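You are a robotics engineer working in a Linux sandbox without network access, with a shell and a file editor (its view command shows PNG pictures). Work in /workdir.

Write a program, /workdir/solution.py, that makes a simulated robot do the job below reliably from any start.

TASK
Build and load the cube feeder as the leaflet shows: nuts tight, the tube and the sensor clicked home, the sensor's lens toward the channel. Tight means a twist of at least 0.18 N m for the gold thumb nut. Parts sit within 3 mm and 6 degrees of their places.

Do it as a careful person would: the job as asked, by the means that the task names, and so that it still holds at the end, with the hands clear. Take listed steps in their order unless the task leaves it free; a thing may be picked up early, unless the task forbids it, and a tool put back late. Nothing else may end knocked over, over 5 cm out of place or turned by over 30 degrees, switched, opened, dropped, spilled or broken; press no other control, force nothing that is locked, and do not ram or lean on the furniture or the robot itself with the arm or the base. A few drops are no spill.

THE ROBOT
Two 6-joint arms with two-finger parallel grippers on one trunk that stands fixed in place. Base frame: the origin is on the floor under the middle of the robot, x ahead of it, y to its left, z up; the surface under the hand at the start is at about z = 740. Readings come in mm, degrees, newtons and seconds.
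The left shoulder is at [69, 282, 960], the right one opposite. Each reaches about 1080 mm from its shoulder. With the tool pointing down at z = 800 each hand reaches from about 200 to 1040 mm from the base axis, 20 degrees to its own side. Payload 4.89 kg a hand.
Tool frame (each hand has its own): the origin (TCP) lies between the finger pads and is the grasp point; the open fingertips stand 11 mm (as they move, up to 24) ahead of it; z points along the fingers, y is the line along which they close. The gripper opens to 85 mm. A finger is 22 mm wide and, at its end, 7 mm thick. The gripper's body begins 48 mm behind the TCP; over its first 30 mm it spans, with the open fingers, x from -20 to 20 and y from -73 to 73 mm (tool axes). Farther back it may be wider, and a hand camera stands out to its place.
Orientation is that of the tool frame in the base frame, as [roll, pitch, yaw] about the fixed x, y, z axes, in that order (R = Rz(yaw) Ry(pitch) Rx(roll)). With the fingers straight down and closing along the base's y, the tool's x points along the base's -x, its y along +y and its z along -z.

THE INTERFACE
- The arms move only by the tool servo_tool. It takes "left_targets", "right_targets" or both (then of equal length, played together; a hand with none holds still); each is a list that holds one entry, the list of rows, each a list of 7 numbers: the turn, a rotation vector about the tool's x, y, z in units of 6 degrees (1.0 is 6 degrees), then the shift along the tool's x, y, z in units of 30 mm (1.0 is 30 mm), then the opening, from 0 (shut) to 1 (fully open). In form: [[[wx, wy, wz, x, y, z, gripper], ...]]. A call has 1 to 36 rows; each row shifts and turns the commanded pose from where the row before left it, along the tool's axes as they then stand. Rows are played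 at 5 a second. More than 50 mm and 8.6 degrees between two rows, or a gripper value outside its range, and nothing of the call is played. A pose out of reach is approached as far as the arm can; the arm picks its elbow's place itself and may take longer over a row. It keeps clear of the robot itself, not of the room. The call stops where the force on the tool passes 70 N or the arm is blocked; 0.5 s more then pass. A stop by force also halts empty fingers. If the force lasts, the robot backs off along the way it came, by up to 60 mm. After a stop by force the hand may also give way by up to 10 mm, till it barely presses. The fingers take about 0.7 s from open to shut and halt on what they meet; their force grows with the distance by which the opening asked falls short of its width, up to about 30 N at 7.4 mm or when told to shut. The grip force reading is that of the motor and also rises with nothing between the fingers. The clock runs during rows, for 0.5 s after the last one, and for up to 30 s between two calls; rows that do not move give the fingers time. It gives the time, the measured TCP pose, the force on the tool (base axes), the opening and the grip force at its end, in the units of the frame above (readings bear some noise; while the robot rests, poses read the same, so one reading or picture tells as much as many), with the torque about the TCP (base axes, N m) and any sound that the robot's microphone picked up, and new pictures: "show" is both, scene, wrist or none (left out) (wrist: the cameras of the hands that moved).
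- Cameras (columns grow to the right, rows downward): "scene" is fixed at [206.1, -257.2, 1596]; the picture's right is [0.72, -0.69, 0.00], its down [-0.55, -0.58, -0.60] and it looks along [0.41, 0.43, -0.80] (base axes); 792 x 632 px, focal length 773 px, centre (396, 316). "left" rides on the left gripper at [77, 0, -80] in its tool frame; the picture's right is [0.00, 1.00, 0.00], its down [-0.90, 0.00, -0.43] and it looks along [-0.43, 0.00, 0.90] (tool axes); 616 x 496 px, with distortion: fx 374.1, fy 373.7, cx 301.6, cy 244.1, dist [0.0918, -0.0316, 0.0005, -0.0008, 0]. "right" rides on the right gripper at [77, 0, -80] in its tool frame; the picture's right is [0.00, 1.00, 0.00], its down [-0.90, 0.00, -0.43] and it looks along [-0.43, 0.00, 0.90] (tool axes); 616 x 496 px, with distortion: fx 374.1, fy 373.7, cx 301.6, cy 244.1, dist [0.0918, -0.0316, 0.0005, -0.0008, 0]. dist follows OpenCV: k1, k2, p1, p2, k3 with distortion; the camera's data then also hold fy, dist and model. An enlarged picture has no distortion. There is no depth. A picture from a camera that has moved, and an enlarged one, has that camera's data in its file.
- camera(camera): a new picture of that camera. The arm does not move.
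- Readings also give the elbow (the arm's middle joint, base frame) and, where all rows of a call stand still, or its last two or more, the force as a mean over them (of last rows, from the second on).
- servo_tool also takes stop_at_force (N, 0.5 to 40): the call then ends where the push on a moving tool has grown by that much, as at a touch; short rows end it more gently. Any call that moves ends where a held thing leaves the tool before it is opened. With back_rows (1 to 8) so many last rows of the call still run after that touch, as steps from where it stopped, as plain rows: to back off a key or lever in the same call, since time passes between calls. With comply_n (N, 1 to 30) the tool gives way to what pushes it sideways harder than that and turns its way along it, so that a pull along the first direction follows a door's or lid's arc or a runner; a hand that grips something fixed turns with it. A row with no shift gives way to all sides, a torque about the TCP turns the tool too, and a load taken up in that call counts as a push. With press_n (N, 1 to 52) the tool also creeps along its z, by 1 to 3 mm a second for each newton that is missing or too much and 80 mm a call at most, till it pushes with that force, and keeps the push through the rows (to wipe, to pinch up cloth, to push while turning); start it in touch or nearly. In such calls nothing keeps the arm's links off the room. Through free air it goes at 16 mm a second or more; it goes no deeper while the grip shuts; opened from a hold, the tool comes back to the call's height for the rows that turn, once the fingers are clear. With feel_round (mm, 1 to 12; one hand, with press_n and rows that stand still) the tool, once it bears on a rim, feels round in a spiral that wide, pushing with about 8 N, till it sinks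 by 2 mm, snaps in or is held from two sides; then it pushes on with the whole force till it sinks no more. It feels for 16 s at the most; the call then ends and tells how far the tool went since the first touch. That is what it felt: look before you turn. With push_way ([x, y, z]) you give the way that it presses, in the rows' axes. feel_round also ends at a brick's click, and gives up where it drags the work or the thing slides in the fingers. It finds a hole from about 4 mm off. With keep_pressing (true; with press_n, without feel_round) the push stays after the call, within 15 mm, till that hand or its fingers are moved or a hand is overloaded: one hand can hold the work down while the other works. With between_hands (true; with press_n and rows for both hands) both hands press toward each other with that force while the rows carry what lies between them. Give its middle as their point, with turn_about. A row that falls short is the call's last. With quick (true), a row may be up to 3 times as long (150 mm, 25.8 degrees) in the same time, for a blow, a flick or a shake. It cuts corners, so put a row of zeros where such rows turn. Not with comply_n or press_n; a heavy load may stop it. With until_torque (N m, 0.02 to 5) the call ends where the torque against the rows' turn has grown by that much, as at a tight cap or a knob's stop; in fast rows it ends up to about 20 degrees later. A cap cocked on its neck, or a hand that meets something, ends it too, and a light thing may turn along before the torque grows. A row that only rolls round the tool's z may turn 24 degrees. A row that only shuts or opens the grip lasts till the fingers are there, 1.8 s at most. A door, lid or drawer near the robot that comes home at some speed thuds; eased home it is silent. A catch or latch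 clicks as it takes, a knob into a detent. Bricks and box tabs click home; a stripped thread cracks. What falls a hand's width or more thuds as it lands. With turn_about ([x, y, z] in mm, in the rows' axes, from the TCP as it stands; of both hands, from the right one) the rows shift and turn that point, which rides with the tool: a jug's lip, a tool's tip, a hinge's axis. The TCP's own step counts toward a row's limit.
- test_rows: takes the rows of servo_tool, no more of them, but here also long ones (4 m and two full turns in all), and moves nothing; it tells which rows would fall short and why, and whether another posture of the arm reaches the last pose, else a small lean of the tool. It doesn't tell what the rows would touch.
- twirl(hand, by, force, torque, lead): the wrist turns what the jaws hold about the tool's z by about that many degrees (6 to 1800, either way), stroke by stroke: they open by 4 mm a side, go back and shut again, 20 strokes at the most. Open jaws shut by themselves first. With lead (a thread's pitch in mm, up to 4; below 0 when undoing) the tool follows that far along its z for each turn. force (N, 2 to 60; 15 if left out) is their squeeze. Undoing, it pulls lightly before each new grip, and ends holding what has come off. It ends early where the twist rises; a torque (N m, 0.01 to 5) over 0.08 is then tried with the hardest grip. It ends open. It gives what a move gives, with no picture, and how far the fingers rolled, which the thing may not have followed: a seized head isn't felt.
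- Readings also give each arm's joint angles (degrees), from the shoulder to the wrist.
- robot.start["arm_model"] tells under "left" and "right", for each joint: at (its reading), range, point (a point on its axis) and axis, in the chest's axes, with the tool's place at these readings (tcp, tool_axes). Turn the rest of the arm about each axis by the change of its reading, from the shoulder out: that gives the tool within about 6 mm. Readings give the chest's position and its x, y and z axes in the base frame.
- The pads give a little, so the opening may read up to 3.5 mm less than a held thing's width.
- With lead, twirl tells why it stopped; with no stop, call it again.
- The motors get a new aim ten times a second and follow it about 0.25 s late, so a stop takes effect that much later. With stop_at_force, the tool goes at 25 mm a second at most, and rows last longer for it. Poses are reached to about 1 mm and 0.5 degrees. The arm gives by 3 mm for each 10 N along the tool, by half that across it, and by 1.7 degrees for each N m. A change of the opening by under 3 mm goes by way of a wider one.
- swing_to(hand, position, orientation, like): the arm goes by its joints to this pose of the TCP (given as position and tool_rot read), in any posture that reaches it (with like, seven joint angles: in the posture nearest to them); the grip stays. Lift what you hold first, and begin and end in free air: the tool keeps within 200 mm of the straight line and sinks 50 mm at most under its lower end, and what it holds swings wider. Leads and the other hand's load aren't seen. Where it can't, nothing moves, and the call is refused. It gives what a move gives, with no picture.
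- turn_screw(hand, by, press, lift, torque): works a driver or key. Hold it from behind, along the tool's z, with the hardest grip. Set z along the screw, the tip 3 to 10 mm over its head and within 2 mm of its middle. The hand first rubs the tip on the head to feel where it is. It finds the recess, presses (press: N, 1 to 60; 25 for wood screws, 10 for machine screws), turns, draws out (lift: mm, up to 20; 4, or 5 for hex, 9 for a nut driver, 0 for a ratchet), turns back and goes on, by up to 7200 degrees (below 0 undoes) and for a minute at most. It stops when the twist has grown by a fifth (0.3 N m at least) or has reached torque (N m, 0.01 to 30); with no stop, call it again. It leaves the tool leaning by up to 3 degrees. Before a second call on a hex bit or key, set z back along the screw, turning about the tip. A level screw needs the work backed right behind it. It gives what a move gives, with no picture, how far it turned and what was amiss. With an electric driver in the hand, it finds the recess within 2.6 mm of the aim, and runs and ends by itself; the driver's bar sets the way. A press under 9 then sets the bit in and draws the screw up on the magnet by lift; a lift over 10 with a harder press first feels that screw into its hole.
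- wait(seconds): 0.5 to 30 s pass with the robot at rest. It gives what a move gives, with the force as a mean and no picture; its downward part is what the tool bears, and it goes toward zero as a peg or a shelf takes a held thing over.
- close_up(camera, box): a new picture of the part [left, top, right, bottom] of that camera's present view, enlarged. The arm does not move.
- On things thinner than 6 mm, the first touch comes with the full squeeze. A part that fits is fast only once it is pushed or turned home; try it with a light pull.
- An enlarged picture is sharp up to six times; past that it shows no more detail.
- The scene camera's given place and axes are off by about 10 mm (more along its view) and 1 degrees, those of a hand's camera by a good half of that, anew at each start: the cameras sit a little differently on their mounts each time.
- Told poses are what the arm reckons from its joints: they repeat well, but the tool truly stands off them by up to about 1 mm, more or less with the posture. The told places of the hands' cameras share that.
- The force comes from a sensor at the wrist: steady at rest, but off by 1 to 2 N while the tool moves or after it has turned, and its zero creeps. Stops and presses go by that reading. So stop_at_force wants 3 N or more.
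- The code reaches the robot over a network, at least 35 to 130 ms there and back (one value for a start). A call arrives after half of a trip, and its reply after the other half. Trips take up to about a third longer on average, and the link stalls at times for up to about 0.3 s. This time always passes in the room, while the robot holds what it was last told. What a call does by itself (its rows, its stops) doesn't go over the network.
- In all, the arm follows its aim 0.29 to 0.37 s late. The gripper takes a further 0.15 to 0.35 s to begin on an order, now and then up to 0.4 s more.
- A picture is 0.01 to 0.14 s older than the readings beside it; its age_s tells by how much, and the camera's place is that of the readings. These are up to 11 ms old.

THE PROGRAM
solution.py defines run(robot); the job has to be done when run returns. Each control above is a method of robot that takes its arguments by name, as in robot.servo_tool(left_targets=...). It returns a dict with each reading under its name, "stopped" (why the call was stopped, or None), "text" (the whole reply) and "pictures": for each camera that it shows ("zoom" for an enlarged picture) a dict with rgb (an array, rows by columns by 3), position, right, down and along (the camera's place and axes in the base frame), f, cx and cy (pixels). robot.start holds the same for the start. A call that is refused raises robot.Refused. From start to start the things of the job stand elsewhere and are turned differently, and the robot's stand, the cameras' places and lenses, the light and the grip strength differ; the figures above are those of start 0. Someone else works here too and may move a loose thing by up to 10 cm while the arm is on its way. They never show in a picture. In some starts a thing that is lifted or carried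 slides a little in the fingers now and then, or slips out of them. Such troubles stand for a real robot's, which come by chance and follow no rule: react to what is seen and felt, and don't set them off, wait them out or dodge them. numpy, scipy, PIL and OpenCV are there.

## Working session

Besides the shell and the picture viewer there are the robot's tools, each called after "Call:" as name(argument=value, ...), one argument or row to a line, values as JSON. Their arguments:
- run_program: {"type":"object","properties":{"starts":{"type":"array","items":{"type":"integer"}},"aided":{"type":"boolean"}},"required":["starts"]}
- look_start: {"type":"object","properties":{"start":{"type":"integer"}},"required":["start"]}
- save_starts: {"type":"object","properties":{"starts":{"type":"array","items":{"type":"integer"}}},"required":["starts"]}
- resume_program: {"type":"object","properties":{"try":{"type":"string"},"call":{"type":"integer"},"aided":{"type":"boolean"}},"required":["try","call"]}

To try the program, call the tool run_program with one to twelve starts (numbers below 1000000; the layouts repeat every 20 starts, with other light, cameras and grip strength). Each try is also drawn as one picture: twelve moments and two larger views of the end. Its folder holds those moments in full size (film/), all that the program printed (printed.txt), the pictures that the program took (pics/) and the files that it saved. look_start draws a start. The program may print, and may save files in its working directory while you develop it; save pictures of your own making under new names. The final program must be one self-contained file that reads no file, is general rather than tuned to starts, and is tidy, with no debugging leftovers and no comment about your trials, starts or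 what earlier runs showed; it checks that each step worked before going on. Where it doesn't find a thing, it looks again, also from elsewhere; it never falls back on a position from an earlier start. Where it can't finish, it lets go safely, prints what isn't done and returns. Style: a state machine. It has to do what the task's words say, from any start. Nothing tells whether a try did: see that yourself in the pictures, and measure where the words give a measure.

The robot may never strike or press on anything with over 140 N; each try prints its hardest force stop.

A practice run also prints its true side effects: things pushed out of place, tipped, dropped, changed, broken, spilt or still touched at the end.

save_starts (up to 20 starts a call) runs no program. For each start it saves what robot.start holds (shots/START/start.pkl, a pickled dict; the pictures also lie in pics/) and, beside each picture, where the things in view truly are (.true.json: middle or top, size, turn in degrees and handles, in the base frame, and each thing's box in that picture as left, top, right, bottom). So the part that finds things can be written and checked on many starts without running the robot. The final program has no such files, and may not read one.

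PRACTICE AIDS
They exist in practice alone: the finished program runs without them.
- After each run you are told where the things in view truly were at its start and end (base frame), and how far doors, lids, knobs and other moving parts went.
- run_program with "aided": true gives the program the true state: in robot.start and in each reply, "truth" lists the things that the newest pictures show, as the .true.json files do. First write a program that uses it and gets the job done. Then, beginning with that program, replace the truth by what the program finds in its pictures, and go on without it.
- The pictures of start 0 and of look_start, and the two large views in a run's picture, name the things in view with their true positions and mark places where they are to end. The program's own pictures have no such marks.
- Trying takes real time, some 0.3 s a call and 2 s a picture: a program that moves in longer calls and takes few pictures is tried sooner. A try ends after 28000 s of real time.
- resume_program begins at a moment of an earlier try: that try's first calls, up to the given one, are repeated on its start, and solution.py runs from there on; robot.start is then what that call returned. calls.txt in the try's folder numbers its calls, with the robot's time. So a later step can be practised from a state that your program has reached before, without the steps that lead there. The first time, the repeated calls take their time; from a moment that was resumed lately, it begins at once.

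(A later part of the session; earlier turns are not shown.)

```bash
cd /workdir; cat src/d_view.py src/e_find.py
```

```text
# ---------------------------------------------------------------- pictures

CONTRAST = np.array([[1 / 3, 1.0, 0.5], [1 / 3, 0.0, -1.0], [1 / 3, -1.0, 0.5]], np.float32)
EDGE_CONTRAST = 3.0
COLOURS = {     # hue and its tolerance, saturation range, brightness range; the table is a grey of 1
    "red": (3, 8, 0.45, 1, 0.3, 9),
    "orange": (20, 9, 0.55, 1, 0.2, 9),
    "tan": (31, 7, 0.25, 0.55, 0.3, 9),
    "gold": (43, 10, 0.5, 1, 0.2, 9),
    "cream": (47, 28, 0.04, 0.25, 0.45, 9),
    "green": (128, 22, 0.25, 1, 0.2, 9),
    "glass": (205, 22, 0.05, 0.38, 0.45, 9),
    "blue": (215, 12, 0.4, 1, 0.2, 9),
    "purple": (270, 18, 0.25, 1, 0.2, 9),
    "pink": (338, 13, 0.22, 0.7, 0.3, 9),
    "black": (0, 180, 0, 0.4, 0, 0.5),
    "vivid": (0, 180, 0.45, 1, 0.3, 9),
}


class View:
    """One picture and the pose of its camera. tint is the table's colour in that camera."""

    def __init__(self, rgb, focal, centre, lens, pose, tint):
        self.rgb, self.focal, self.centre, self.lens, self.pose, self.tint = rgb, focal, centre, lens, pose, tint
        self.size = np.array(rgb.shape[1::-1])
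        self.screens = []       # (shape, pose in the camera's frame) of what may hide things

    def about(self, point, radius, resolution):
        """The part of the picture about a point, at so many pixels per mm."""
        middle, half, scale = self.project(point), radius * self.scale_at(point), resolution / self.scale_at(point)
        low = np.clip(np.rint(middle - half), 0, self.size - 8).astype(int)
        high = np.clip(np.rint(middle + half), low + 8, self.size).astype(int)
        rgb = cv2.resize(self.rgb[low[1]:high[1], low[0]:high[0]], None, fx=scale, fy=scale,
                         interpolation=cv2.INTER_AREA if scale < 1 else cv2.INTER_CUBIC)
        view = View(rgb, self.focal * scale, (self.centre - low + 0.5) * scale - 0.5, self.lens, self.pose, self.tint)
        view.screens = self.screens
        return view

    def pixels(self, points):
        """Where points in the camera's frame show."""
        flat = points[..., :2] / np.maximum(points[..., 2:], 1.0)
        if self.lens is not None:
            k1, k2, p1, p2, k3 = self.lens
            x, y = flat[..., 0], flat[..., 1]
            r2 = np.minimum(x * x + y * y, 1.5)
            gain = 1 + r2 * (k1 + r2 * (k2 + r2 * k3))
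            flat = np.stack([x * gain + 2 * p1 * x * y + p2 * (r2 + 2 * x * x),
                             y * gain + 2 * p2 * x * y + p1 * (r2 + 2 * y * y)], axis=-1)
        return flat * self.focal + self.centre

    def project(self, points):
        return self.pixels(apply(inverse(self.pose), points))

    def rays(self, pixels):
        """Directions of sight in the base frame."""
        flat = (np.asarray(pixels, float).reshape(-1, 2) - self.centre) / self.focal
        if self.lens is not None:
            flat = cv2.undistortPoints(flat[:, None], np.eye(3), self.lens)[:, 0]
        return unit(np.column_stack([flat, np.ones(len(flat))])) @ self.pose[:3, :3].T

    def on_level(self, pixels, z):
        """The points at height z that show at these pixels."""
        rays = self.rays(pixels)
        return self.pose[:3, 3] + rays * ((z - self.pose[2, 3]) / np.minimum(rays[:, 2:], -1e-3))

    def inside(self, pixels, border=0):
        return np.all((pixels >= border) & (pixels <= self.size - 1 - border), axis=-1)

    def scale_at(self, point):
        """Pixels per mm at a point."""
        return self.focal[0] / max(apply(inverse(self.pose), point)[2], 1.0)

    def behind(self, solids):
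        """The same view, aware that these (shape, pose) may hide things."""
        view = copy.copy(self)
        view.screens = self.screens + [(shape, inverse(self.pose) @ pose) for shape, pose in solids]
        return view

    def screened(self, points):
        """Which points (in the camera's frame) lie behind a screen."""
        hidden = np.zeros(len(points), bool)
        for shape, pose in self.screens:
            back = inverse(pose)
            hidden |= shape.hides(apply(back, points), back[:3, 3], grown=0.8)
        return hidden

    def shows(self, points):
        """Which points (in the base frame) are in plain view."""
        return self.inside(self.project(points)) & ~self.screened(apply(inverse(self.pose), points))

    def edge_points(self, shape, relative):
        """The edge points that show of a shape at a camera-frame pose, their pixels and their normals."""
        eye = inverse(relative)[:3, 3]
        rows = shape.seen_from(eye)
        own = shape.rounded(rows, eye)
        points = apply(relative, own)
        pixels = self.pixels(points)
        along = self.pixels(points + 0.1 * shape.table[rows, 3:6] @ relative[:3, :3].T) - pixels
        end_on = np.linalg.norm(along, axis=1) < 0.02 * self.focal[0] / np.maximum(points[:, 2], 1.0)
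        keep = self.inside(pixels, 3) & ~end_on & (points[:, 2] > 10) & ~self.screened(points)
        self.rows = rows[keep]  #DEV
        return own[keep], pixels[keep], unit(along[keep, ::-1] * (1, -1))

    def sample(self, image, pixels):
        flat = pixels.reshape(len(pixels), -1, 2).astype(np.float32)
        values = cv2.remap(image, flat[..., 0], flat[..., 1], cv2.INTER_LINEAR, borderMode=cv2.BORDER_REPLICATE)
        return values.reshape(pixels.shape[:-1] + image.shape[2:])

    @cached_property
    def smooth(self):
        return cv2.GaussianBlur(self.rgb, (0, 0), 0.9)

    @cached_property
    def tones(self):
        tones = cv2.cvtColor(np.maximum(cv2.GaussianBlur(self.rgb, (0, 0), 1.2), 1) / self.tint, cv2.COLOR_RGB2HSV)
        return cv2.split(tones)

    def coloured(self, colour):
        """Which pixels bear a colour."""
        hue, saturation, brightness = self.tones
        middle, tolerance, palest, deepest, darkest, lightest = COLOURS[colour]
        found = ((np.abs(wrapped(hue - middle)) <= tolerance) & (saturation >= palest) & (saturation <= deepest)
                 & (brightness >= darkest) & (brightness <= lightest))
        if colour == "cream":
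            found |= (self.smooth.max(axis=2) > 240) & (saturation <= deepest)
        return found

    def changed_since(self, earlier, level):
        """Which pixels differ from those of an earlier picture from about the same place."""
        marks = self.size * rectangle(0.2, 0.8, 0.2, 0.7)
        warp = cv2.getPerspectiveTransform(np.float32(earlier.project(self.on_level(marks, level))), np.float32(marks))
        old = cv2.warpPerspective(earlier.smooth, warp, self.size, borderMode=cv2.BORDER_REPLICATE)
        old *= np.median((self.smooth + 1) / (old + 1), axis=(0, 1))
        excess = np.maximum(self.smooth - cv2.dilate(old, None), cv2.erode(old, None) - self.smooth)
        return np.any(excess > 5 + 0.04 * old, axis=2)

    @cached_property
    def edge_maps(self):
        """For eight directions of the normal, how clearly an edge runs near each pixel (0 to 1)."""
        soft = cv2.transform(cv2.GaussianBlur(self.rgb, (0, 0), 1.3), CONTRAST.T)
        dx, dy = cv2.Sobel(soft, -1, 1, 0, scale=0.25), cv2.Sobel(soft, -1, 0, 1, scale=0.25)
        xx, xy, yy = (cv2.transform(product, np.ones((1, 3))) for product in (dx * dx, dx * dy, dy * dy))
        across = [np.sqrt(np.abs(float(np.cos(a) ** 2) * xx + float(np.sin(2 * a)) * xy + float(np.sin(a) ** 2) * yy))
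                  for a in np.arange(8) * np.pi / 8]
        maps = []
        for index, slope in enumerate(across):
            crest = cv2.dilate(slope, np.ones((7, 7), np.uint8))
            maps.append(np.maximum(slope - 1.5 * across[index - 4], 0) / (crest + EDGE_CONTRAST))
        return np.array(maps)

    def mute_known_edges(self):
        """Lets the edges of the screens count for little, so that a clear thing stands out before them."""
        for shape, relative in self.screens:
            if len(shape.table):
                table = shape.table[shape.seen_from(inverse(relative)[:3, 3])]
                ends = np.stack([self.pixels(apply(relative, table[:, :3] + way * shape.spacing * table[:, 3:6]))
                                 for way in (-0.6, 0.6)], axis=1)
                across, down = (ends[:, 1] - ends[:, 0]).T
                for index, edge_map in enumerate(self.edge_maps):
                    alike = np.abs(np.cos(np.arctan2(down, across) - index * np.pi / 8)) < 0.45
                    cv2.polylines(edge_map, list(np.rint(ends[alike]).astype(np.int32)), False, 0.15, thickness=4)

    def best_slide(self, shape, relative, span):
        """The shift in the picture, up to span pixels, that best lays a shape on edges, and its merit."""
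        _, pixels, normals = self.edge_points(shape, relative)
        if len(pixels) < 8:
            return np.zeros(2), 0.0
        every = len(pixels) // 200 + 1
        pixels, normals = np.rint(pixels[::every]).astype(int), normals[::every]
        directions = np.rint(np.arctan2(normals[:, 1], normals[:, 0]) * 8 / np.pi).astype(int) % 8
        steps = 2 * np.arange(-int(span / 2), int(span / 2) + 1)
        columns = np.clip(pixels[:, :1] + steps, 0, self.size[0] - 1)
        rows = np.clip(pixels[:, 1:] + steps, 0, self.size[1] - 1)
        merits = self.edge_maps[directions[:, None, None], rows[:, :, None], columns[:, None]].mean(axis=0)
        row, column = np.unravel_index(merits.argmax(), merits.shape)
        return np.array([steps[column], steps[row]], float), float(merits[row, column])

    def find_edges(self, pixels, normals, reach):
        """For each point the offset along its normal to the likeliest edge, and that edge's contrast."""
        steps = np.arange(-int(reach) - 3, int(reach) + 4)
        tangents = normals[:, ::-1] * (1, -1)
        grid = (pixels[:, None, None] + steps[:, None, None] * normals[:, None, None]
                + np.arange(-3, 3.1, 1.5)[:, None] * tangents[:, None, None])
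        profile = self.sample(self.smooth, grid).mean(axis=2)
        slope = np.linalg.norm((profile[:, 2:] - profile[:, :-2]) @ CONTRAST, axis=2)
        before, here, after = slope[:, :-2], slope[:, 1:-1], slope[:, 2:]
        peaks = (here >= before) & (here > after)
        merit = peaks * np.sqrt(here) * np.exp(-0.5 * (steps[2:-2] / (0.8 * reach)) ** 2)
        pick = np.arange(len(pixels)), merit.argmax(axis=1)
        bend = np.minimum(before[pick] - 2 * here[pick] + after[pick], -1e-6)
        offsets = steps[2:-2][pick[1]] + np.clip(0.5 * (before[pick] - after[pick]) / bend, -0.5, 0.5)
        return offsets, here[pick] * peaks[pick]


def fit_edges(sights, spread, reaches=(8, 5, 3, 2)):
    """Finds the numbers that lay shapes' edges on those in pictures.

    Each sight is (view, shape, placing), where placing(numbers) is the shape's pose in the camera's
    frame. The numbers start at zero and are expected within about spread of it (zero holds one fixed).
    Returns the numbers and, for each sight, the share of its edge points that met an edge.
    """
    spread = np.asarray(spread, float)
    free = np.flatnonzero(spread)
    numbers = np.zeros(len(spread))
    for reach in reaches:
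        slopes, offsets, contrasts = [], [], []
        for view, shape, placing in sights:
            points, pixels, normals = view.edge_points(shape, placing(numbers))
            offset, contrast = view.find_edges(pixels, normals, reach) if len(points) else (np.zeros(0),) * 2
            tried = [view.pixels(apply(placing(numbers + 0.01 * step), points)) for step in np.eye(len(spread))[free]]
            slopes.append(np.sum((np.array(tried) - pixels) * normals, axis=2).T / 0.01)
            offsets.append(offset)
            contrasts.append(contrast)
        slope, offset, contrast = np.vstack(slopes), np.concatenate(offsets), np.concatenate(contrasts)
        trust = np.clip((contrast - 0.6 * EDGE_CONTRAST) / (2 * EDGE_CONTRAST), 0, 1)
        prior = 4 / spread[free] ** 2
        change = np.zeros(len(free))
        for scale in np.geomspace(reach, max(0.5, reach / 5), 6):
            weight = trust / (1 + ((offset - slope @ change) / scale) ** 2) ** 2 / max(1.0, scale) ** 2
            change = np.linalg.solve(slope.T * weight @ slope + np.diag(prior),
                                     slope.T @ (weight * offset) - prior * numbers[free])
        numbers[free] += change
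    shares = [float(np.mean((np.abs(offset - slope @ change) < 1.5) & (contrast > EDGE_CONTRAST)))
              if len(offset) > 8 else 0.0 for slope, offset, contrast in zip(slopes, offsets, contrasts)]
    return numbers, shares


# ---------------------------------------------------------------- finding things

TABLE_HEIGHT = 740.0            # as told; the feeder's foot gives it exactly
LYING = (8, 8, 0, 0, 0, 8)      # how far a fit may shift and turn a thing that lies flat
STANDING = (2, 2, 1, 0, 0, 1)   # the same for a thing that is fixed
ASKEW = (8, 8, 12, 1, 1, 3)     # the same, as seen by a camera that is not yet calibrated
SLIDING = (0.5, 1, 4, 0, 0, 4)  # the same between the fingers, in the tool's axes
SWINGING = (4, 1, 4, 0.5, 8, 4)
PROPPED = (3, 3, 3, 4, 4, 4)    # the same for a thing that rests on others
TUMBLED = (5, 5, 5, 10, 10, 10)


@dataclass(eq=False)
class Thing:
    kind: Kind
    pose: np.ndarray
    edges: float = 1.0          # the share of its edges that a picture bore out
    colour: float = 1.0         # how well its colour filled its outline there
    ranged: bool = False        # whether it was seen from several sides

    @property
    def solid(self):
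        return self.kind.shape, self.pose

    @property
    def middle(self):
        return apply(self.pose, self.kind.shape.middle)

    @property
    def corners(self):
        return apply(self.pose, self.kind.shape.corners)

    @property
    def points(self):
        return apply(self.pose, self.kind.shape.table[:, :3])

    @property
    def merit(self):
        return self.edges + 0.5 * self.colour

    @property
    def sure(self):
        return self.edges > 0.5 and self.colour > 0.3 and self.merit > 0.9

    @property
    def likely(self):
        """Enough where the thing is expected: a clear or pale one needn't stand out by its colour there."""
        return self.sure or self.edges > 0.7

    @property
    def doubtful(self):
        return not self.ranged and self.edges < (0.85 if lean(self.pose) > 5 else 0.75)

    def is_gone_from(self, view):
        """Whether its place is in plain view, and shows neither its colour nor its edges."""
        return (view.shows(self.corners).mean() > 0.8
                and colour_overlap(view, self.kind, self.pose) < 0.5 * self.colour - 0.1
                and refit([view], self.kind, self.pose, STANDING).edges < 0.7)


def colour_overlap(view, kind, pose):
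    """Overlap (0 to 1) between where a thing at this pose would show its colour and where that shows."""
    outline = view.project(apply(pose, np.vstack([block.corners for block in kind.shape.blocks if block.painted])))
    low, high = outline.min(axis=0), outline.max(axis=0)
    pixels = low + (high - low) * np.array(list(itertools.product(np.linspace(-0.15, 1.15, 36), repeat=2)))
    pixels = np.rint(pixels[view.inside(pixels)]).astype(int)
    if len(pixels) < 20:
        return 0.0
    rays, eye = view.rays(pixels), position(view.pose)
    entries = kind.shape.entries(apply(inverse(pose), eye), rays @ pose[:3, :3])
    hit = np.isfinite(entries.min(axis=0))
    expected = hit & np.array([block.painted for block in kind.shape.blocks])[entries.argmin(axis=0)]
    reach = np.where(hit, entries.min(axis=0), 3000)
    plain = ~view.screened(rays @ view.pose[:3, :3] * reach[:, None])
    shown = view.coloured(kind.colour)[pixels[:, 1], pixels[:, 0]]
    vivid = hit & view.coloured("vivid")[pixels[:, 1], pixels[:, 0]]
    return np.sum(expected & shown & plain) / max(np.sum((expected | shown | vivid) & plain), 20)


def refit(views, kind, pose, spread=LYING, reach=2.5):
    """The thing as it shows near a pose; its edges are looked for within reach (mm) of where they are due."""
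    pivot = kind.shape.middle
    widest = np.clip(reach * views[0].scale_at(apply(pose, pivot)), 3, 30)
    sights = [(view, kind.shape, lambda change, back=inverse(view.pose): back @ nudged(pose, change, pivot))
              for view in views]
    numbers, edges = fit_edges(sights, spread, np.geomspace(widest, 2, 5))
    found = nudged(pose, numbers, pivot)
    return Thing(kind, found, np.mean(edges), np.mean([colour_overlap(view, kind, found) for view in views]))


def slid(view, kind, pose, span):
    """The pose shifted levelly, by up to span (mm), onto the edges that suit it best, and its merit."""
    middle = apply(pose, kind.shape.middle)
    slide, merit = view.best_slide(kind.shape, inverse(view.pose) @ pose, span * view.scale_at(middle))
    return merit, shift(*(view.on_level(view.project(middle) + slide, middle[2])[0] - middle)) @ pose


def best_match(view, kind, guesses, span, spread=LYING, kept=3):
    """The best fit of a kind, from rough guesses at its pose."""
    middle = np.mean([apply(pose, kind.shape.middle) for pose in guesses], axis=0)
    small = view.about(middle, 2 * kind.shape.radius + span, max(50 / kind.shape.radius, 1.0))
    ranked = sorted((slid(small, kind, pose, span) for pose in guesses), key=lambda entry: -entry[0])
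    rough = [refit([small], kind, pose, spread) for _, pose in ranked[:kept]]
    return max((refit([view], kind, thing.pose, spread, reach=1) for thing in rough), key=lambda thing: thing.merit)


def held_match(view, kind, tool, held):
    """The best fit of a part between the fingers, where it may have slid or swung since it lay at held."""
    relative, pivot = inverse(view.pose) @ tool, apply(inverse(held), (0, 0, 15))
    middle = apply(tool @ held, kind.shape.middle)
    scale = view.scale_at(middle)
    small = view.about(middle, 150, 2)

    def slid_along_pads(start):
        slide, merit = small.best_slide(kind.shape, relative @ start, 24)
        x, _, z = np.append(slide / 2, 0) @ relative[:3, :3]
        return merit, shift(x, 0, z) @ start

    def fitted(start, spread):
        numbers, (edges,) = fit_edges([(view, kind.shape, lambda change: relative @ nudged(start, change, pivot))],
                                      spread, np.geomspace(2 * scale, 2, 6))
        pose = tool @ nudged(start, numbers, pivot)
        return Thing(kind, pose, edges, colour_overlap(view, kind, pose))

    def likelihood(thing):
        slide = np.linalg.norm(apply(thing.pose, pivot) - apply(tool @ held, pivot))
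        return thing.merit - 0.005 * (slide + angle_between(thing.pose, tool @ held))

    sunk = [shift(*-drop * tool[2, :3] * (1, 0, 1)) @ held for drop in (0, 3.5, 7)]
    guesses = [nudged(start, np.array([0, 0, 0, 0, swing, 0]), pivot) for start in sunk[::2] for swing in range(-30, 31, 6)]
    ranked = sorted(map(slid_along_pads, guesses), key=lambda entry: -entry[0])
    straight = max((fitted(start, SLIDING) for start in sunk), key=likelihood)
    swung = max((fitted(start, SWINGING) for _, start in ranked[:4]), key=likelihood)
    gain = likelihood(swung) - likelihood(straight)
    held_match.last = straight, swung, gain  #DEV
    needed = 0.2 if near(swung.pose, straight.pose, 4, 4.5) else 0.12
    return swung if gain > needed and not near(swung.pose, straight.pose, 2.5, 2.2) else straight


def paint_of(kind):
    """The middle of a kind's painted blocks, and about how large an area they show."""
    corners = np.vstack([block.corners for block in kind.shape.blocks if block.painted])
    sides = np.sort(np.ptp(corners, axis=0))
    return (corners.min(axis=0) + corners.max(axis=0)) / 2, sides[1] * sides[2]


def blobs(mask):
    """The pixels of each patch of a mask."""
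    mask = mask.astype(np.uint8)
    for way in (cv2.MORPH_CLOSE, cv2.MORPH_OPEN):
        mask = cv2.morphologyEx(mask, way, None)
    _, labels, stats, _ = cv2.connectedComponentsWithStats(mask)
    return [np.argwhere(labels.T == label) for label in np.flatnonzero(stats[:, cv2.CC_STAT_AREA] > 20) if label]


def patches(view, kind, level):
    """Points where a patch of a kind's colour and size shows against a free level, likeliest first."""
    middle, area = paint_of(kind)
    found = []
    for pixels in blobs(view.coloured(kind.colour)):
        pixel = pixels.mean(axis=0)
        point = view.on_level(pixel, level + middle[2])[0]
        size = len(pixels) / view.scale_at(point) ** 2 / area
        whole = view.inside(pixel, kind.shape.radius * view.scale_at(point))
        if 0.12 < size < 3.5 and whole and view.shows(view.on_level(pixel, level + 2))[0]:
            found.append((abs(np.log(size)), point))
    return [point for _, point in sorted(found, key=lambda entry: entry[0])]


def turnings(kind, rest, step):
    """A way of lying, turned about the vertical in every way that makes a difference."""
    return [turn(z=angle) @ rest for angle in range(0, kind.symmetry if abs(rest[2, 2]) > 0.5 else 360, step)]


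def resting(kind, rest):
    """The pose of a thing that lies in one of its ways on the level z = 0."""
    return shift(z=-apply(rest, kind.shape.corners)[:, 2].min()) @ rest


def identify(view, kind, point, level):
    """The best account of a patch as a thing of this kind that rests on a level."""
    pixel, paint = view.project(point), paint_of(kind)[0]
    matches = []
    for rest in kind.rests:
        rest = shift(z=level) @ resting(kind, rest)
        place = view.on_level(pixel, apply(rest, paint)[2])[0]
        guesses = [moved_to(way, place) @ shift(*-paint)
                   for way in turnings(kind, rest, 5 if kind.shape.radius > 60 else 10)]
        matches.append(best_match(view, kind, guesses, span=max(8, min(kind.shape.radius / 5, 15))))
    return max(matches, key=lambda thing: thing.merit)


def locate(views, kind, point):
    """The best fit of a kind that lies anyhow near a point: matched in the first view, ranged by the others."""
    shape = kind.shape
    coarse, fine = ([view.about(point, 2 * shape.radius + 25, max(pixels / shape.radius, pixels / 50)) for view in views]
                    for pixels in (30, 60))
    for view in coarse:
        view.mute_known_edges()

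    def plainness(pose):
        return views[0].shows(apply(pose, (shape.corners + shape.middle) / 2)).mean()

    def support(pose):
        return sum(view.best_slide(shape, inverse(view.pose) @ pose, 2)[1] for view in coarse[1:]) * plainness(pose)

    def ranged(pose):
        pose = refit(fine[:1], kind, pose, TUMBLED, reach=shape.radius / 8).pose
        sight = unit(apply(pose, shape.middle) - position(views[0].pose))
        return refit(fine, kind, max((shift(*sight * way) @ pose for way in range(-36, 37, 3)), key=support), TUMBLED)

    tilts = [turn(x, y) for x, y in itertools.product(range(-36, 37, 12), repeat=2) if np.hypot(x, y) < 45]
    guesses = [slid(coarse[0], kind, moved_to(tilt @ way, point) @ shift(*-shape.middle), shape.radius / 2 + 8)
               for rest in kind.rests for way in turnings(kind, rest, 12) for tilt in tilts]
    guesses.sort(key=lambda guess: -guess[0] * plainness(guess[1]))
    rough = sorted((ranged(pose) for _, pose in guesses[:40]), key=lambda thing: -thing.merit * plainness(thing.pose))
    return max((refit(views, kind, thing.pose, TUMBLED, reach=1) for thing in rough[:4]), key=lambda thing: thing.merit)


def sight_feeder(view, pose):
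    """The feeder as it shows near a pose to a camera that is not yet calibrated."""
    sight = unit(apply(pose, FEEDER.shape.middle) - position(view.pose))
    guesses = [shift(*depth * sight) @ pose @ turn(z=twist) for depth in range(-42, 43, 6) for twist in (-3, 0, 3)]
    return refit([view], FEEDER, best_match(view, FEEDER, guesses, span=40, spread=ASKEW, kept=5).pose, ASKEW)


def foot_line(view, seat):
    """How far toward the outlet of its seat the first cube stands, by its foot on the floor; None if it doesn't show."""
    offsets = np.arange(-6, 12, 0.2)
    floor = apply(seat, [[(12.5 + x, y, 0) for y in range(-8, 9)] for x in offsets])
    _, green, blue = (view.sample(view.smooth, view.project(floor)).mean(axis=1) / view.tint).T
    fall = (blue - green)[:-6] - (blue - green)[6:]
    return offsets[3 + fall.argmax()] if fall.max() > 0.017 else None


def find_leaflet(views, feeder):
    """The leaflet, which stands beyond the feeder and faces the robot; None if it doesn't show."""
    rim = [((x, 0, 0), (0, 10, 0)) for x in range(-200, 201, 20)]
    rim += [((210 * side, y, 0), (-10 * side, 0, 0)) for side in (-1, 1) for y in range(10, 200, 20)]
    places, inward = np.array(rim, float).transpose(1, 0, 2)
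    feet = position(feeder) + list(itertools.product(range(90, 400, 10), range(-300, 301, 12), [0]))
    papers = [cv2.GaussianBlur(view.coloured(LEAFLET.colour).astype(np.float32), (0, 0), 3) for view in views]
    trials = []
    for angle in range(-120, -59, 4):
        merits = np.zeros(len(feet))
        for view, paper in zip(views, papers):
            within, without = (view.project(feet[:, None] + apply(turn(z=angle) @ SHEET, places + way * inward))
                               for way in (1, -1))
            merits += np.sum((view.sample(paper, within) - view.sample(paper, without)) * view.inside(without), axis=1)
        trials.append((merits.max(), shift(*feet[merits.argmax()]) @ turn(z=angle)))
    merit, pose = max(trials, key=lambda trial: trial[0])
    print("leaflet merit", merit)  #DEV
    return refit(views, LEAFLET, pose, reach=6) if merit > 12 else None
```

```bash
cd /workdir; cat src/f_hand.py src/g_arm.py
```

```text
# ---------------------------------------------------------------- the gripper

FULL_OPENING = 85.0
BARELY_OPEN = 1.0


def fingertip(opening):
    """How far ahead of the TCP the fingertips stand; they swing on links."""
    return np.sqrt(57.15 ** 2 - (opening / 2 - 5.6) ** 2) - 32.55


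def finger_boxes(opening):
    """The fingers as boxes (x0, x1, y0, y1, z0, z1) in the tool's frame."""
    tip, half = fingertip(opening), opening / 2
    boxes = []
    for side in (-1, 1):
        for width, inner, outer, back, front in ((11, 0, 6.6, 6.5, 0), (11, 0, 13.5, 43, 6.5), (18, 3, 31, 72, 43)):
            boxes.append((-width, width, *sorted((side * (half + inner), side * (half + outer))), tip - back, tip - front))
    return boxes


PALM = (-20, 20, -35, 35, -48, -48)
BODY_BOXES = [(-20, 20, -73, 73, -80, -48), (-56, 40, -40, 40, -125, -80), (40, 100, -15, 15, -120, -78),
              (-40, 40, -40, 40, -205, -125), (-55, 55, -55, 55, -300, -205)]


@lru_cache(maxsize=None)
def finger_shape(opening):
    shape = Shape(1)
    for *outline, z0, z1 in finger_boxes(opening):
        shape.block(rectangle(*outline), z0, z1)
    return shape


def box_points(box, spacing):
    """Points on a box's faces."""
    axes = [np.linspace(low, high, int(np.ceil((high - low) / spacing)) + 1) for low, high in zip(box[::2], box[1::2])]
    points = np.array(list(itertools.product(*axes)))
    return points[np.any((points == box[::2]) | (points == box[1::2]), axis=1)]


@lru_cache(maxsize=None)
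def gripper_points(*openings):
    """Points all over the gripper, with its fingers at each of these openings."""
    fingers = [box_points(box, 8) for opening in openings for box in finger_boxes(opening)]
    return np.vstack(fingers + [box_points(PALM, 5)] + [box_points(box, 22) for box in BODY_BOXES])


# The open tool aslant, with one fingertip resting on the level z = 0 and reaching along -x as far as the origin.
POKING = (shift(z=22 * np.sin(np.radians(55))) @ POINTING_DOWN @ turn(y=55)
          @ shift(-11, -FULL_OPENING / 2 - 5, -fingertip(FULL_OPENING)))


@dataclass(frozen=True, eq=False)
class Grip:
    pose: np.ndarray        # the tool in the part's frame
    width: float
    flaw: float             # what speaks against it


def grip_on(handle, pitch, depth, offset=0.0, flaw=0.0):
    """The grip with the fingertips so deep past a handle's point, and the pads so far to one side of it."""
    return Grip(shift(*handle.point) @ turn(z=handle.twist) @ turn(x=handle.roll) @ POINTING_DOWN @ turn(y=pitch)
                @ shift(offset, 0, depth - fingertip(handle.width)), handle.width, flaw)


def fitting_grips(kind, pitches):
    """The grips by which a part goes to its seat. A slanting one is shallower, to keep the pads' corners clear."""
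    return [grip_on(handle, pitch, 9 - 6 * abs(np.sin(np.radians(2 * pitch))))
            for pitch in pitches for handle in kind.handles]


@lru_cache(maxsize=None)
def spare_grips(kind):
    """The grips from all sides in which nothing but the pads touches the part."""
    grips = [grip_on(handle, pitch, depth, offset, max(9 - depth - handle.flat, 0) / 3 + abs(offset) / 4
                     + np.linalg.norm(handle.point - kind.shape.middle) / 15)
             for handle in kind.spare_handles for pitch in range(0, 360, 10)
             for depth, offset in ((8, 0), (5, 0), (2.5, 0), (2.5, 4), (2.5, -4), (-2, 0), (-6, 0))
             if depth + handle.flat >= 2.5]
    return [grip for grip in grips if kind.shape.gaps(apply(grip.pose, gripper_points(round(grip.width) + 2))).min() > 0]


# ---------------------------------------------------------------- one arm

LEAST_LEAN = 123     # of the tool's z from the upward vertical


class Setback(Exception):
    """Something went otherwise than planned."""


class Arm:
    def __init__(self, robot, name):
        self.robot, self.name, self.reply = robot, name, robot.start
        self.side = 1 if name == "left" else -1
        self.home = shift(480, 480 * self.side, 1060) @ POINTING_DOWN
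        self.aim = self.pose            # where the rows have left the tool, which strays a little from there
        self.opening = FULL_OPENING     # as last asked for
        self.heard_click = False

        model = robot.start["arm_model"][name]
        joints, across, along = np.array(model["point"]), model["axis"][1], model["axis"][6]
        wrist = model["tcp"] - joints[5]
        self.shoulder = joints[0] + robot.start["chest position"]
        self.offset = (joints[5] - joints[0]) @ across
        self.length = np.linalg.norm(np.cross(np.diff(joints[2:5], axis=0), across), axis=1).sum()
        self.wrist_link, self.tool_length = np.linalg.norm(np.cross(wrist, along)), abs(wrist @ along)

        self.tint = np.full(3, 128, np.float32)
        self.correction = np.eye(4)     # the camera's true pose in the frame of its told pose
        self.first_picture = robot.start["pictures"][name]
        self.mount = inverse(self.pose) @ told_pose(self.first_picture)

    # readings

    def reading(self, name):
        return np.array(self.reply[f"{self.name}_{name}"], float)

    @property
    def pose(self):
        roll, pitch, yaw = self.reading("tool_rot")
        return shift(*self.reading("position")) @ turn(z=yaw) @ turn(y=pitch) @ turn(x=roll)

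    @property
    def width(self):
        return float(self.reading("width"))

    @property
    def holds(self):
        return self.opening == 0 and self.width > 4

    # reach

    def posture(self, pose):
        """The heading of the arm's plane, and the point where the forearm ends."""
        wrist = apply(pose, (0, 0, -self.tool_length)) - self.shoulder
        angle = np.arctan2(wrist[1], wrist[0]) - np.arcsin(np.clip(self.offset / np.hypot(*wrist[:2]), -1, 1))
        forward = unit(np.cross(pose[:3, 2], (-np.sin(angle), np.cos(angle), 0)))
        return np.degrees(angle), self.shoulder + wrist - self.wrist_link * forward

    def stretch(self, pose):
        """The share of its length to which the arm is stretched."""
        span = np.sum((self.posture(pose)[1] - self.shoulder) ** 2) - self.offset ** 2
        return np.sqrt(max(span, 0)) / self.length

    def coordinates(self, pose):
        """Position, slant about x and y, and yaw; a straight line in these never winds the wrist up."""
        axis = np.cross((0, 0, -1), pose[:3, 2])
        slant = unit(axis) * (180 - lean(pose))
        bearing = self.posture(pose)[0]
        yaw = bearing + wrapped(heading(turn(*-slant) @ pose @ POINTING_DOWN) - bearing)
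        return np.array([*position(pose), *slant[:2], yaw])

    def winding(self, pose):
        """About how far the last joint is from its middle."""
        return self.coordinates(pose)[5] - self.posture(pose)[0]

    def reaches(self, pose, slack=0.0):
        return (lean(pose) > LEAST_LEAN - 4 * slack and 0.3 < self.stretch(pose) < 0.987 + 0.009 * slack
                and abs(self.winding(pose)) < 160 + 8 * slack)

    def crowds_other(self, pose):
        """Whether the wrist would come near the other arm, at its home."""
        wrist = apply(pose, (0, 0, -self.tool_length))
        return np.linalg.norm((wrist - position(self.home) * (1, -1, 1))[:2]) < 260

    def effort(self, pose):
        """How awkward a pose is for this arm."""
        return (self.winding(pose) / 130) ** 2 + 10 * max(self.stretch(pose) - 0.88, 0)

    def path(self, waypoints, stride=45.0, swing=8.0):
        """Poses a row apart, from where the tool is through the waypoints."""
        poses = [self.aim]
        for waypoint in waypoints:
            start, end = self.coordinates(poses[-1]), self.coordinates(waypoint)
            count = max(np.linalg.norm((end - start)[:3]) / stride, np.linalg.norm((end - start)[3:]) / swing * 1.2)
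            for x, y, z, slant_x, slant_y, yaw in np.linspace(start, end, int(np.ceil(count)) + 1)[1:]:
                poses.append(shift(x, y, z) @ turn(slant_x, slant_y) @ turn(z=yaw) @ POINTING_DOWN)
        return poses

    # moves

    def call(self, control, **arguments):
        """Calls one of the robot's controls; returns why it stopped early, or None."""
        self.reply = getattr(self.robot, control)(**arguments)
        self.aim = self.pose
        sounds = " ".join(line for line in self.reply["text"].splitlines() if line.startswith("heard"))
        self.heard_click |= "snap" in sounds or "click" in sounds
        return self.reply["stopped"]

    def play(self, poses, rest=0, **options):
        """Moves through the poses and stands still for some rows; returns why it stopped early, or None."""
        steps = [inverse(before) @ after for before, after in itertools.pairwise(poses)] + [np.eye(4)] * rest
        rows = np.array([[*rotation_vector(step) / 6, *position(step) / 30, self.opening / FULL_OPENING]
                         for step in steps]).tolist()
        held, stopped = self.holds, None
        while rows and not stopped:
            stopped = self.call("servo_tool", **{f"{self.name}_targets": [rows[:36]]}, **options)
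            rows = rows[36:]
        if held and not self.holds:
            raise Setback("the fingers are empty")
        if not stopped and near(self.pose, poses[-1], 2, 1):
            stray, doubt = inverse(poses[-1]) @ self.pose, min(0.3 + distance_between(poses[0], poses[-1]) / 250, 1)
            self.aim = poses[-1] @ shift(*doubt * position(stray)) @ turn(*0.3 * rotation_vector(stray))
        return stopped

    def move(self, *waypoints, stride=45.0):
        """Moves through free air."""
        for route in (waypoints, waypoints[-1:]):
            if stopped := self.play(self.path(route, stride), rest=2):
                raise Setback(f"the move was stopped: {stopped}")
            if near(self.pose, waypoints[-1], 5, 3):
                return
        raise Setback("the move fell short")

    def feel_to(self, pose, force=5.0, stride=2.0):
        """Moves slowly toward a pose; tells whether it met something on the way."""
        return bool(self.play(self.path([pose], stride, swing=2), rest=1, stop_at_force=force))

    def press(self, force, poses=None, **options):
        """Presses straight down, on the spot or along some poses."""
        self.play(poses or [self.aim], rest=6, press_n=force, push_way=(-self.pose[2, :3]).tolist(), **options)

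    def is_held_down(self):
        """Whether what the fingers grip stands a light pull."""
        self.play([self.aim], rest=4)
        start = self.pose
        return self.feel_to(shift(z=8) @ self.aim, force=5, stride=1) and distance_between(self.pose, start) < 3

    def set_jaws(self, opening):
        self.opening = float(min(opening, FULL_OPENING))
        self.play([self.aim], rest=1)

    def loosen(self):
        """Opens the fingers gently, so that what they hold gets no push."""
        openings = np.clip(self.width + np.array([-6, -2.5, 1, 4.5, 10]), 0, FULL_OPENING).tolist()
        self.opening = openings[-1]
        self.call("servo_tool", **{f"{self.name}_targets": [[[0] * 6 + [width / FULL_OPENING] for width in openings]]})

    # the hand's camera

    def view_of(self, picture, told):
        lens = picture.get("dist")
        view = View(np.asarray(picture["rgb"], np.float32), np.array([picture["f"], picture.get("fy") or picture["f"]]),
                    np.array([picture["cx"], picture["cy"]]) - 0.5, None if lens is None else np.array(lens, float),
                    moved_to(told, position(self.pose @ self.mount)) @ self.correction, self.tint)
        return view.behind([(finger_shape(round(self.width)), self.pose)])

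    def look(self):
        picture = self.robot.camera(camera=self.name)["pictures"][self.name]
        return self.view_of(picture, told_pose(picture))

    def look_closely(self, point, radius):
        """An enlarged picture of a thing of this radius at a point, and of what lies about it."""
        half = max(1.2 * radius, 55)
        wide = self.view_of(self.first_picture, self.pose @ self.mount)
        reach = wide.size * np.clip(half * wide.scale_at(point) / wide.size[1], 0.09, 0.5)
        middle = np.clip(wide.project(point), reach, wide.size - reach)
        box = [round(value) for value in (*(middle - reach), *(middle + reach))]
        picture = self.robot.close_up(camera=self.name, box=box)["pictures"]["zoom"]
        return self.view_of(picture, told_pose(picture))

    def viewpoint(self, point, distance, yaw=0.0, pitch=0.0):
        """The tool's pose from which the camera sees a point well clear of the fingers."""
        sight = apply(self.mount @ self.correction @ turn(x=10), (0, 0, distance))
        return shift(*point) @ turn(z=yaw) @ POINTING_DOWN @ turn(y=pitch) @ shift(*-sight)


def told_pose(picture):
    pose = shift(*picture["position"])
    axes = np.column_stack([picture["right"], picture["down"], picture["along"]])
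    pose[:3, :3] = Rotation.from_matrix(axes).as_matrix()
    return pose


def calibrated(sightings):
    """From (camera pose, feeder pose) pairs: the camera's correction, the feeder's pose and the misfit (mm)."""
    marks = np.array(list(itertools.product((-80, 80), (-55, 55), (10, 45))), float)
    first = sightings[0][1]
    level = shift(*position(first)) @ turn(z=heading(first))

    def unpacked(numbers):
        return nudged(np.eye(4), numbers[:6]), shift(*numbers[6:9]) @ level @ turn(z=numbers[9])

    def misfits(numbers):
        correction, feeder = unpacked(numbers)
        return np.ravel([apply(camera @ correction @ inverse(camera) @ seen, marks) - apply(feeder, marks)
                         for camera, seen in sightings])

    result = least_squares(misfits, np.zeros(10), loss="soft_l1", f_scale=0.3)
    return *unpacked(result.x), float(np.sqrt(np.mean(result.fun ** 2)))
```

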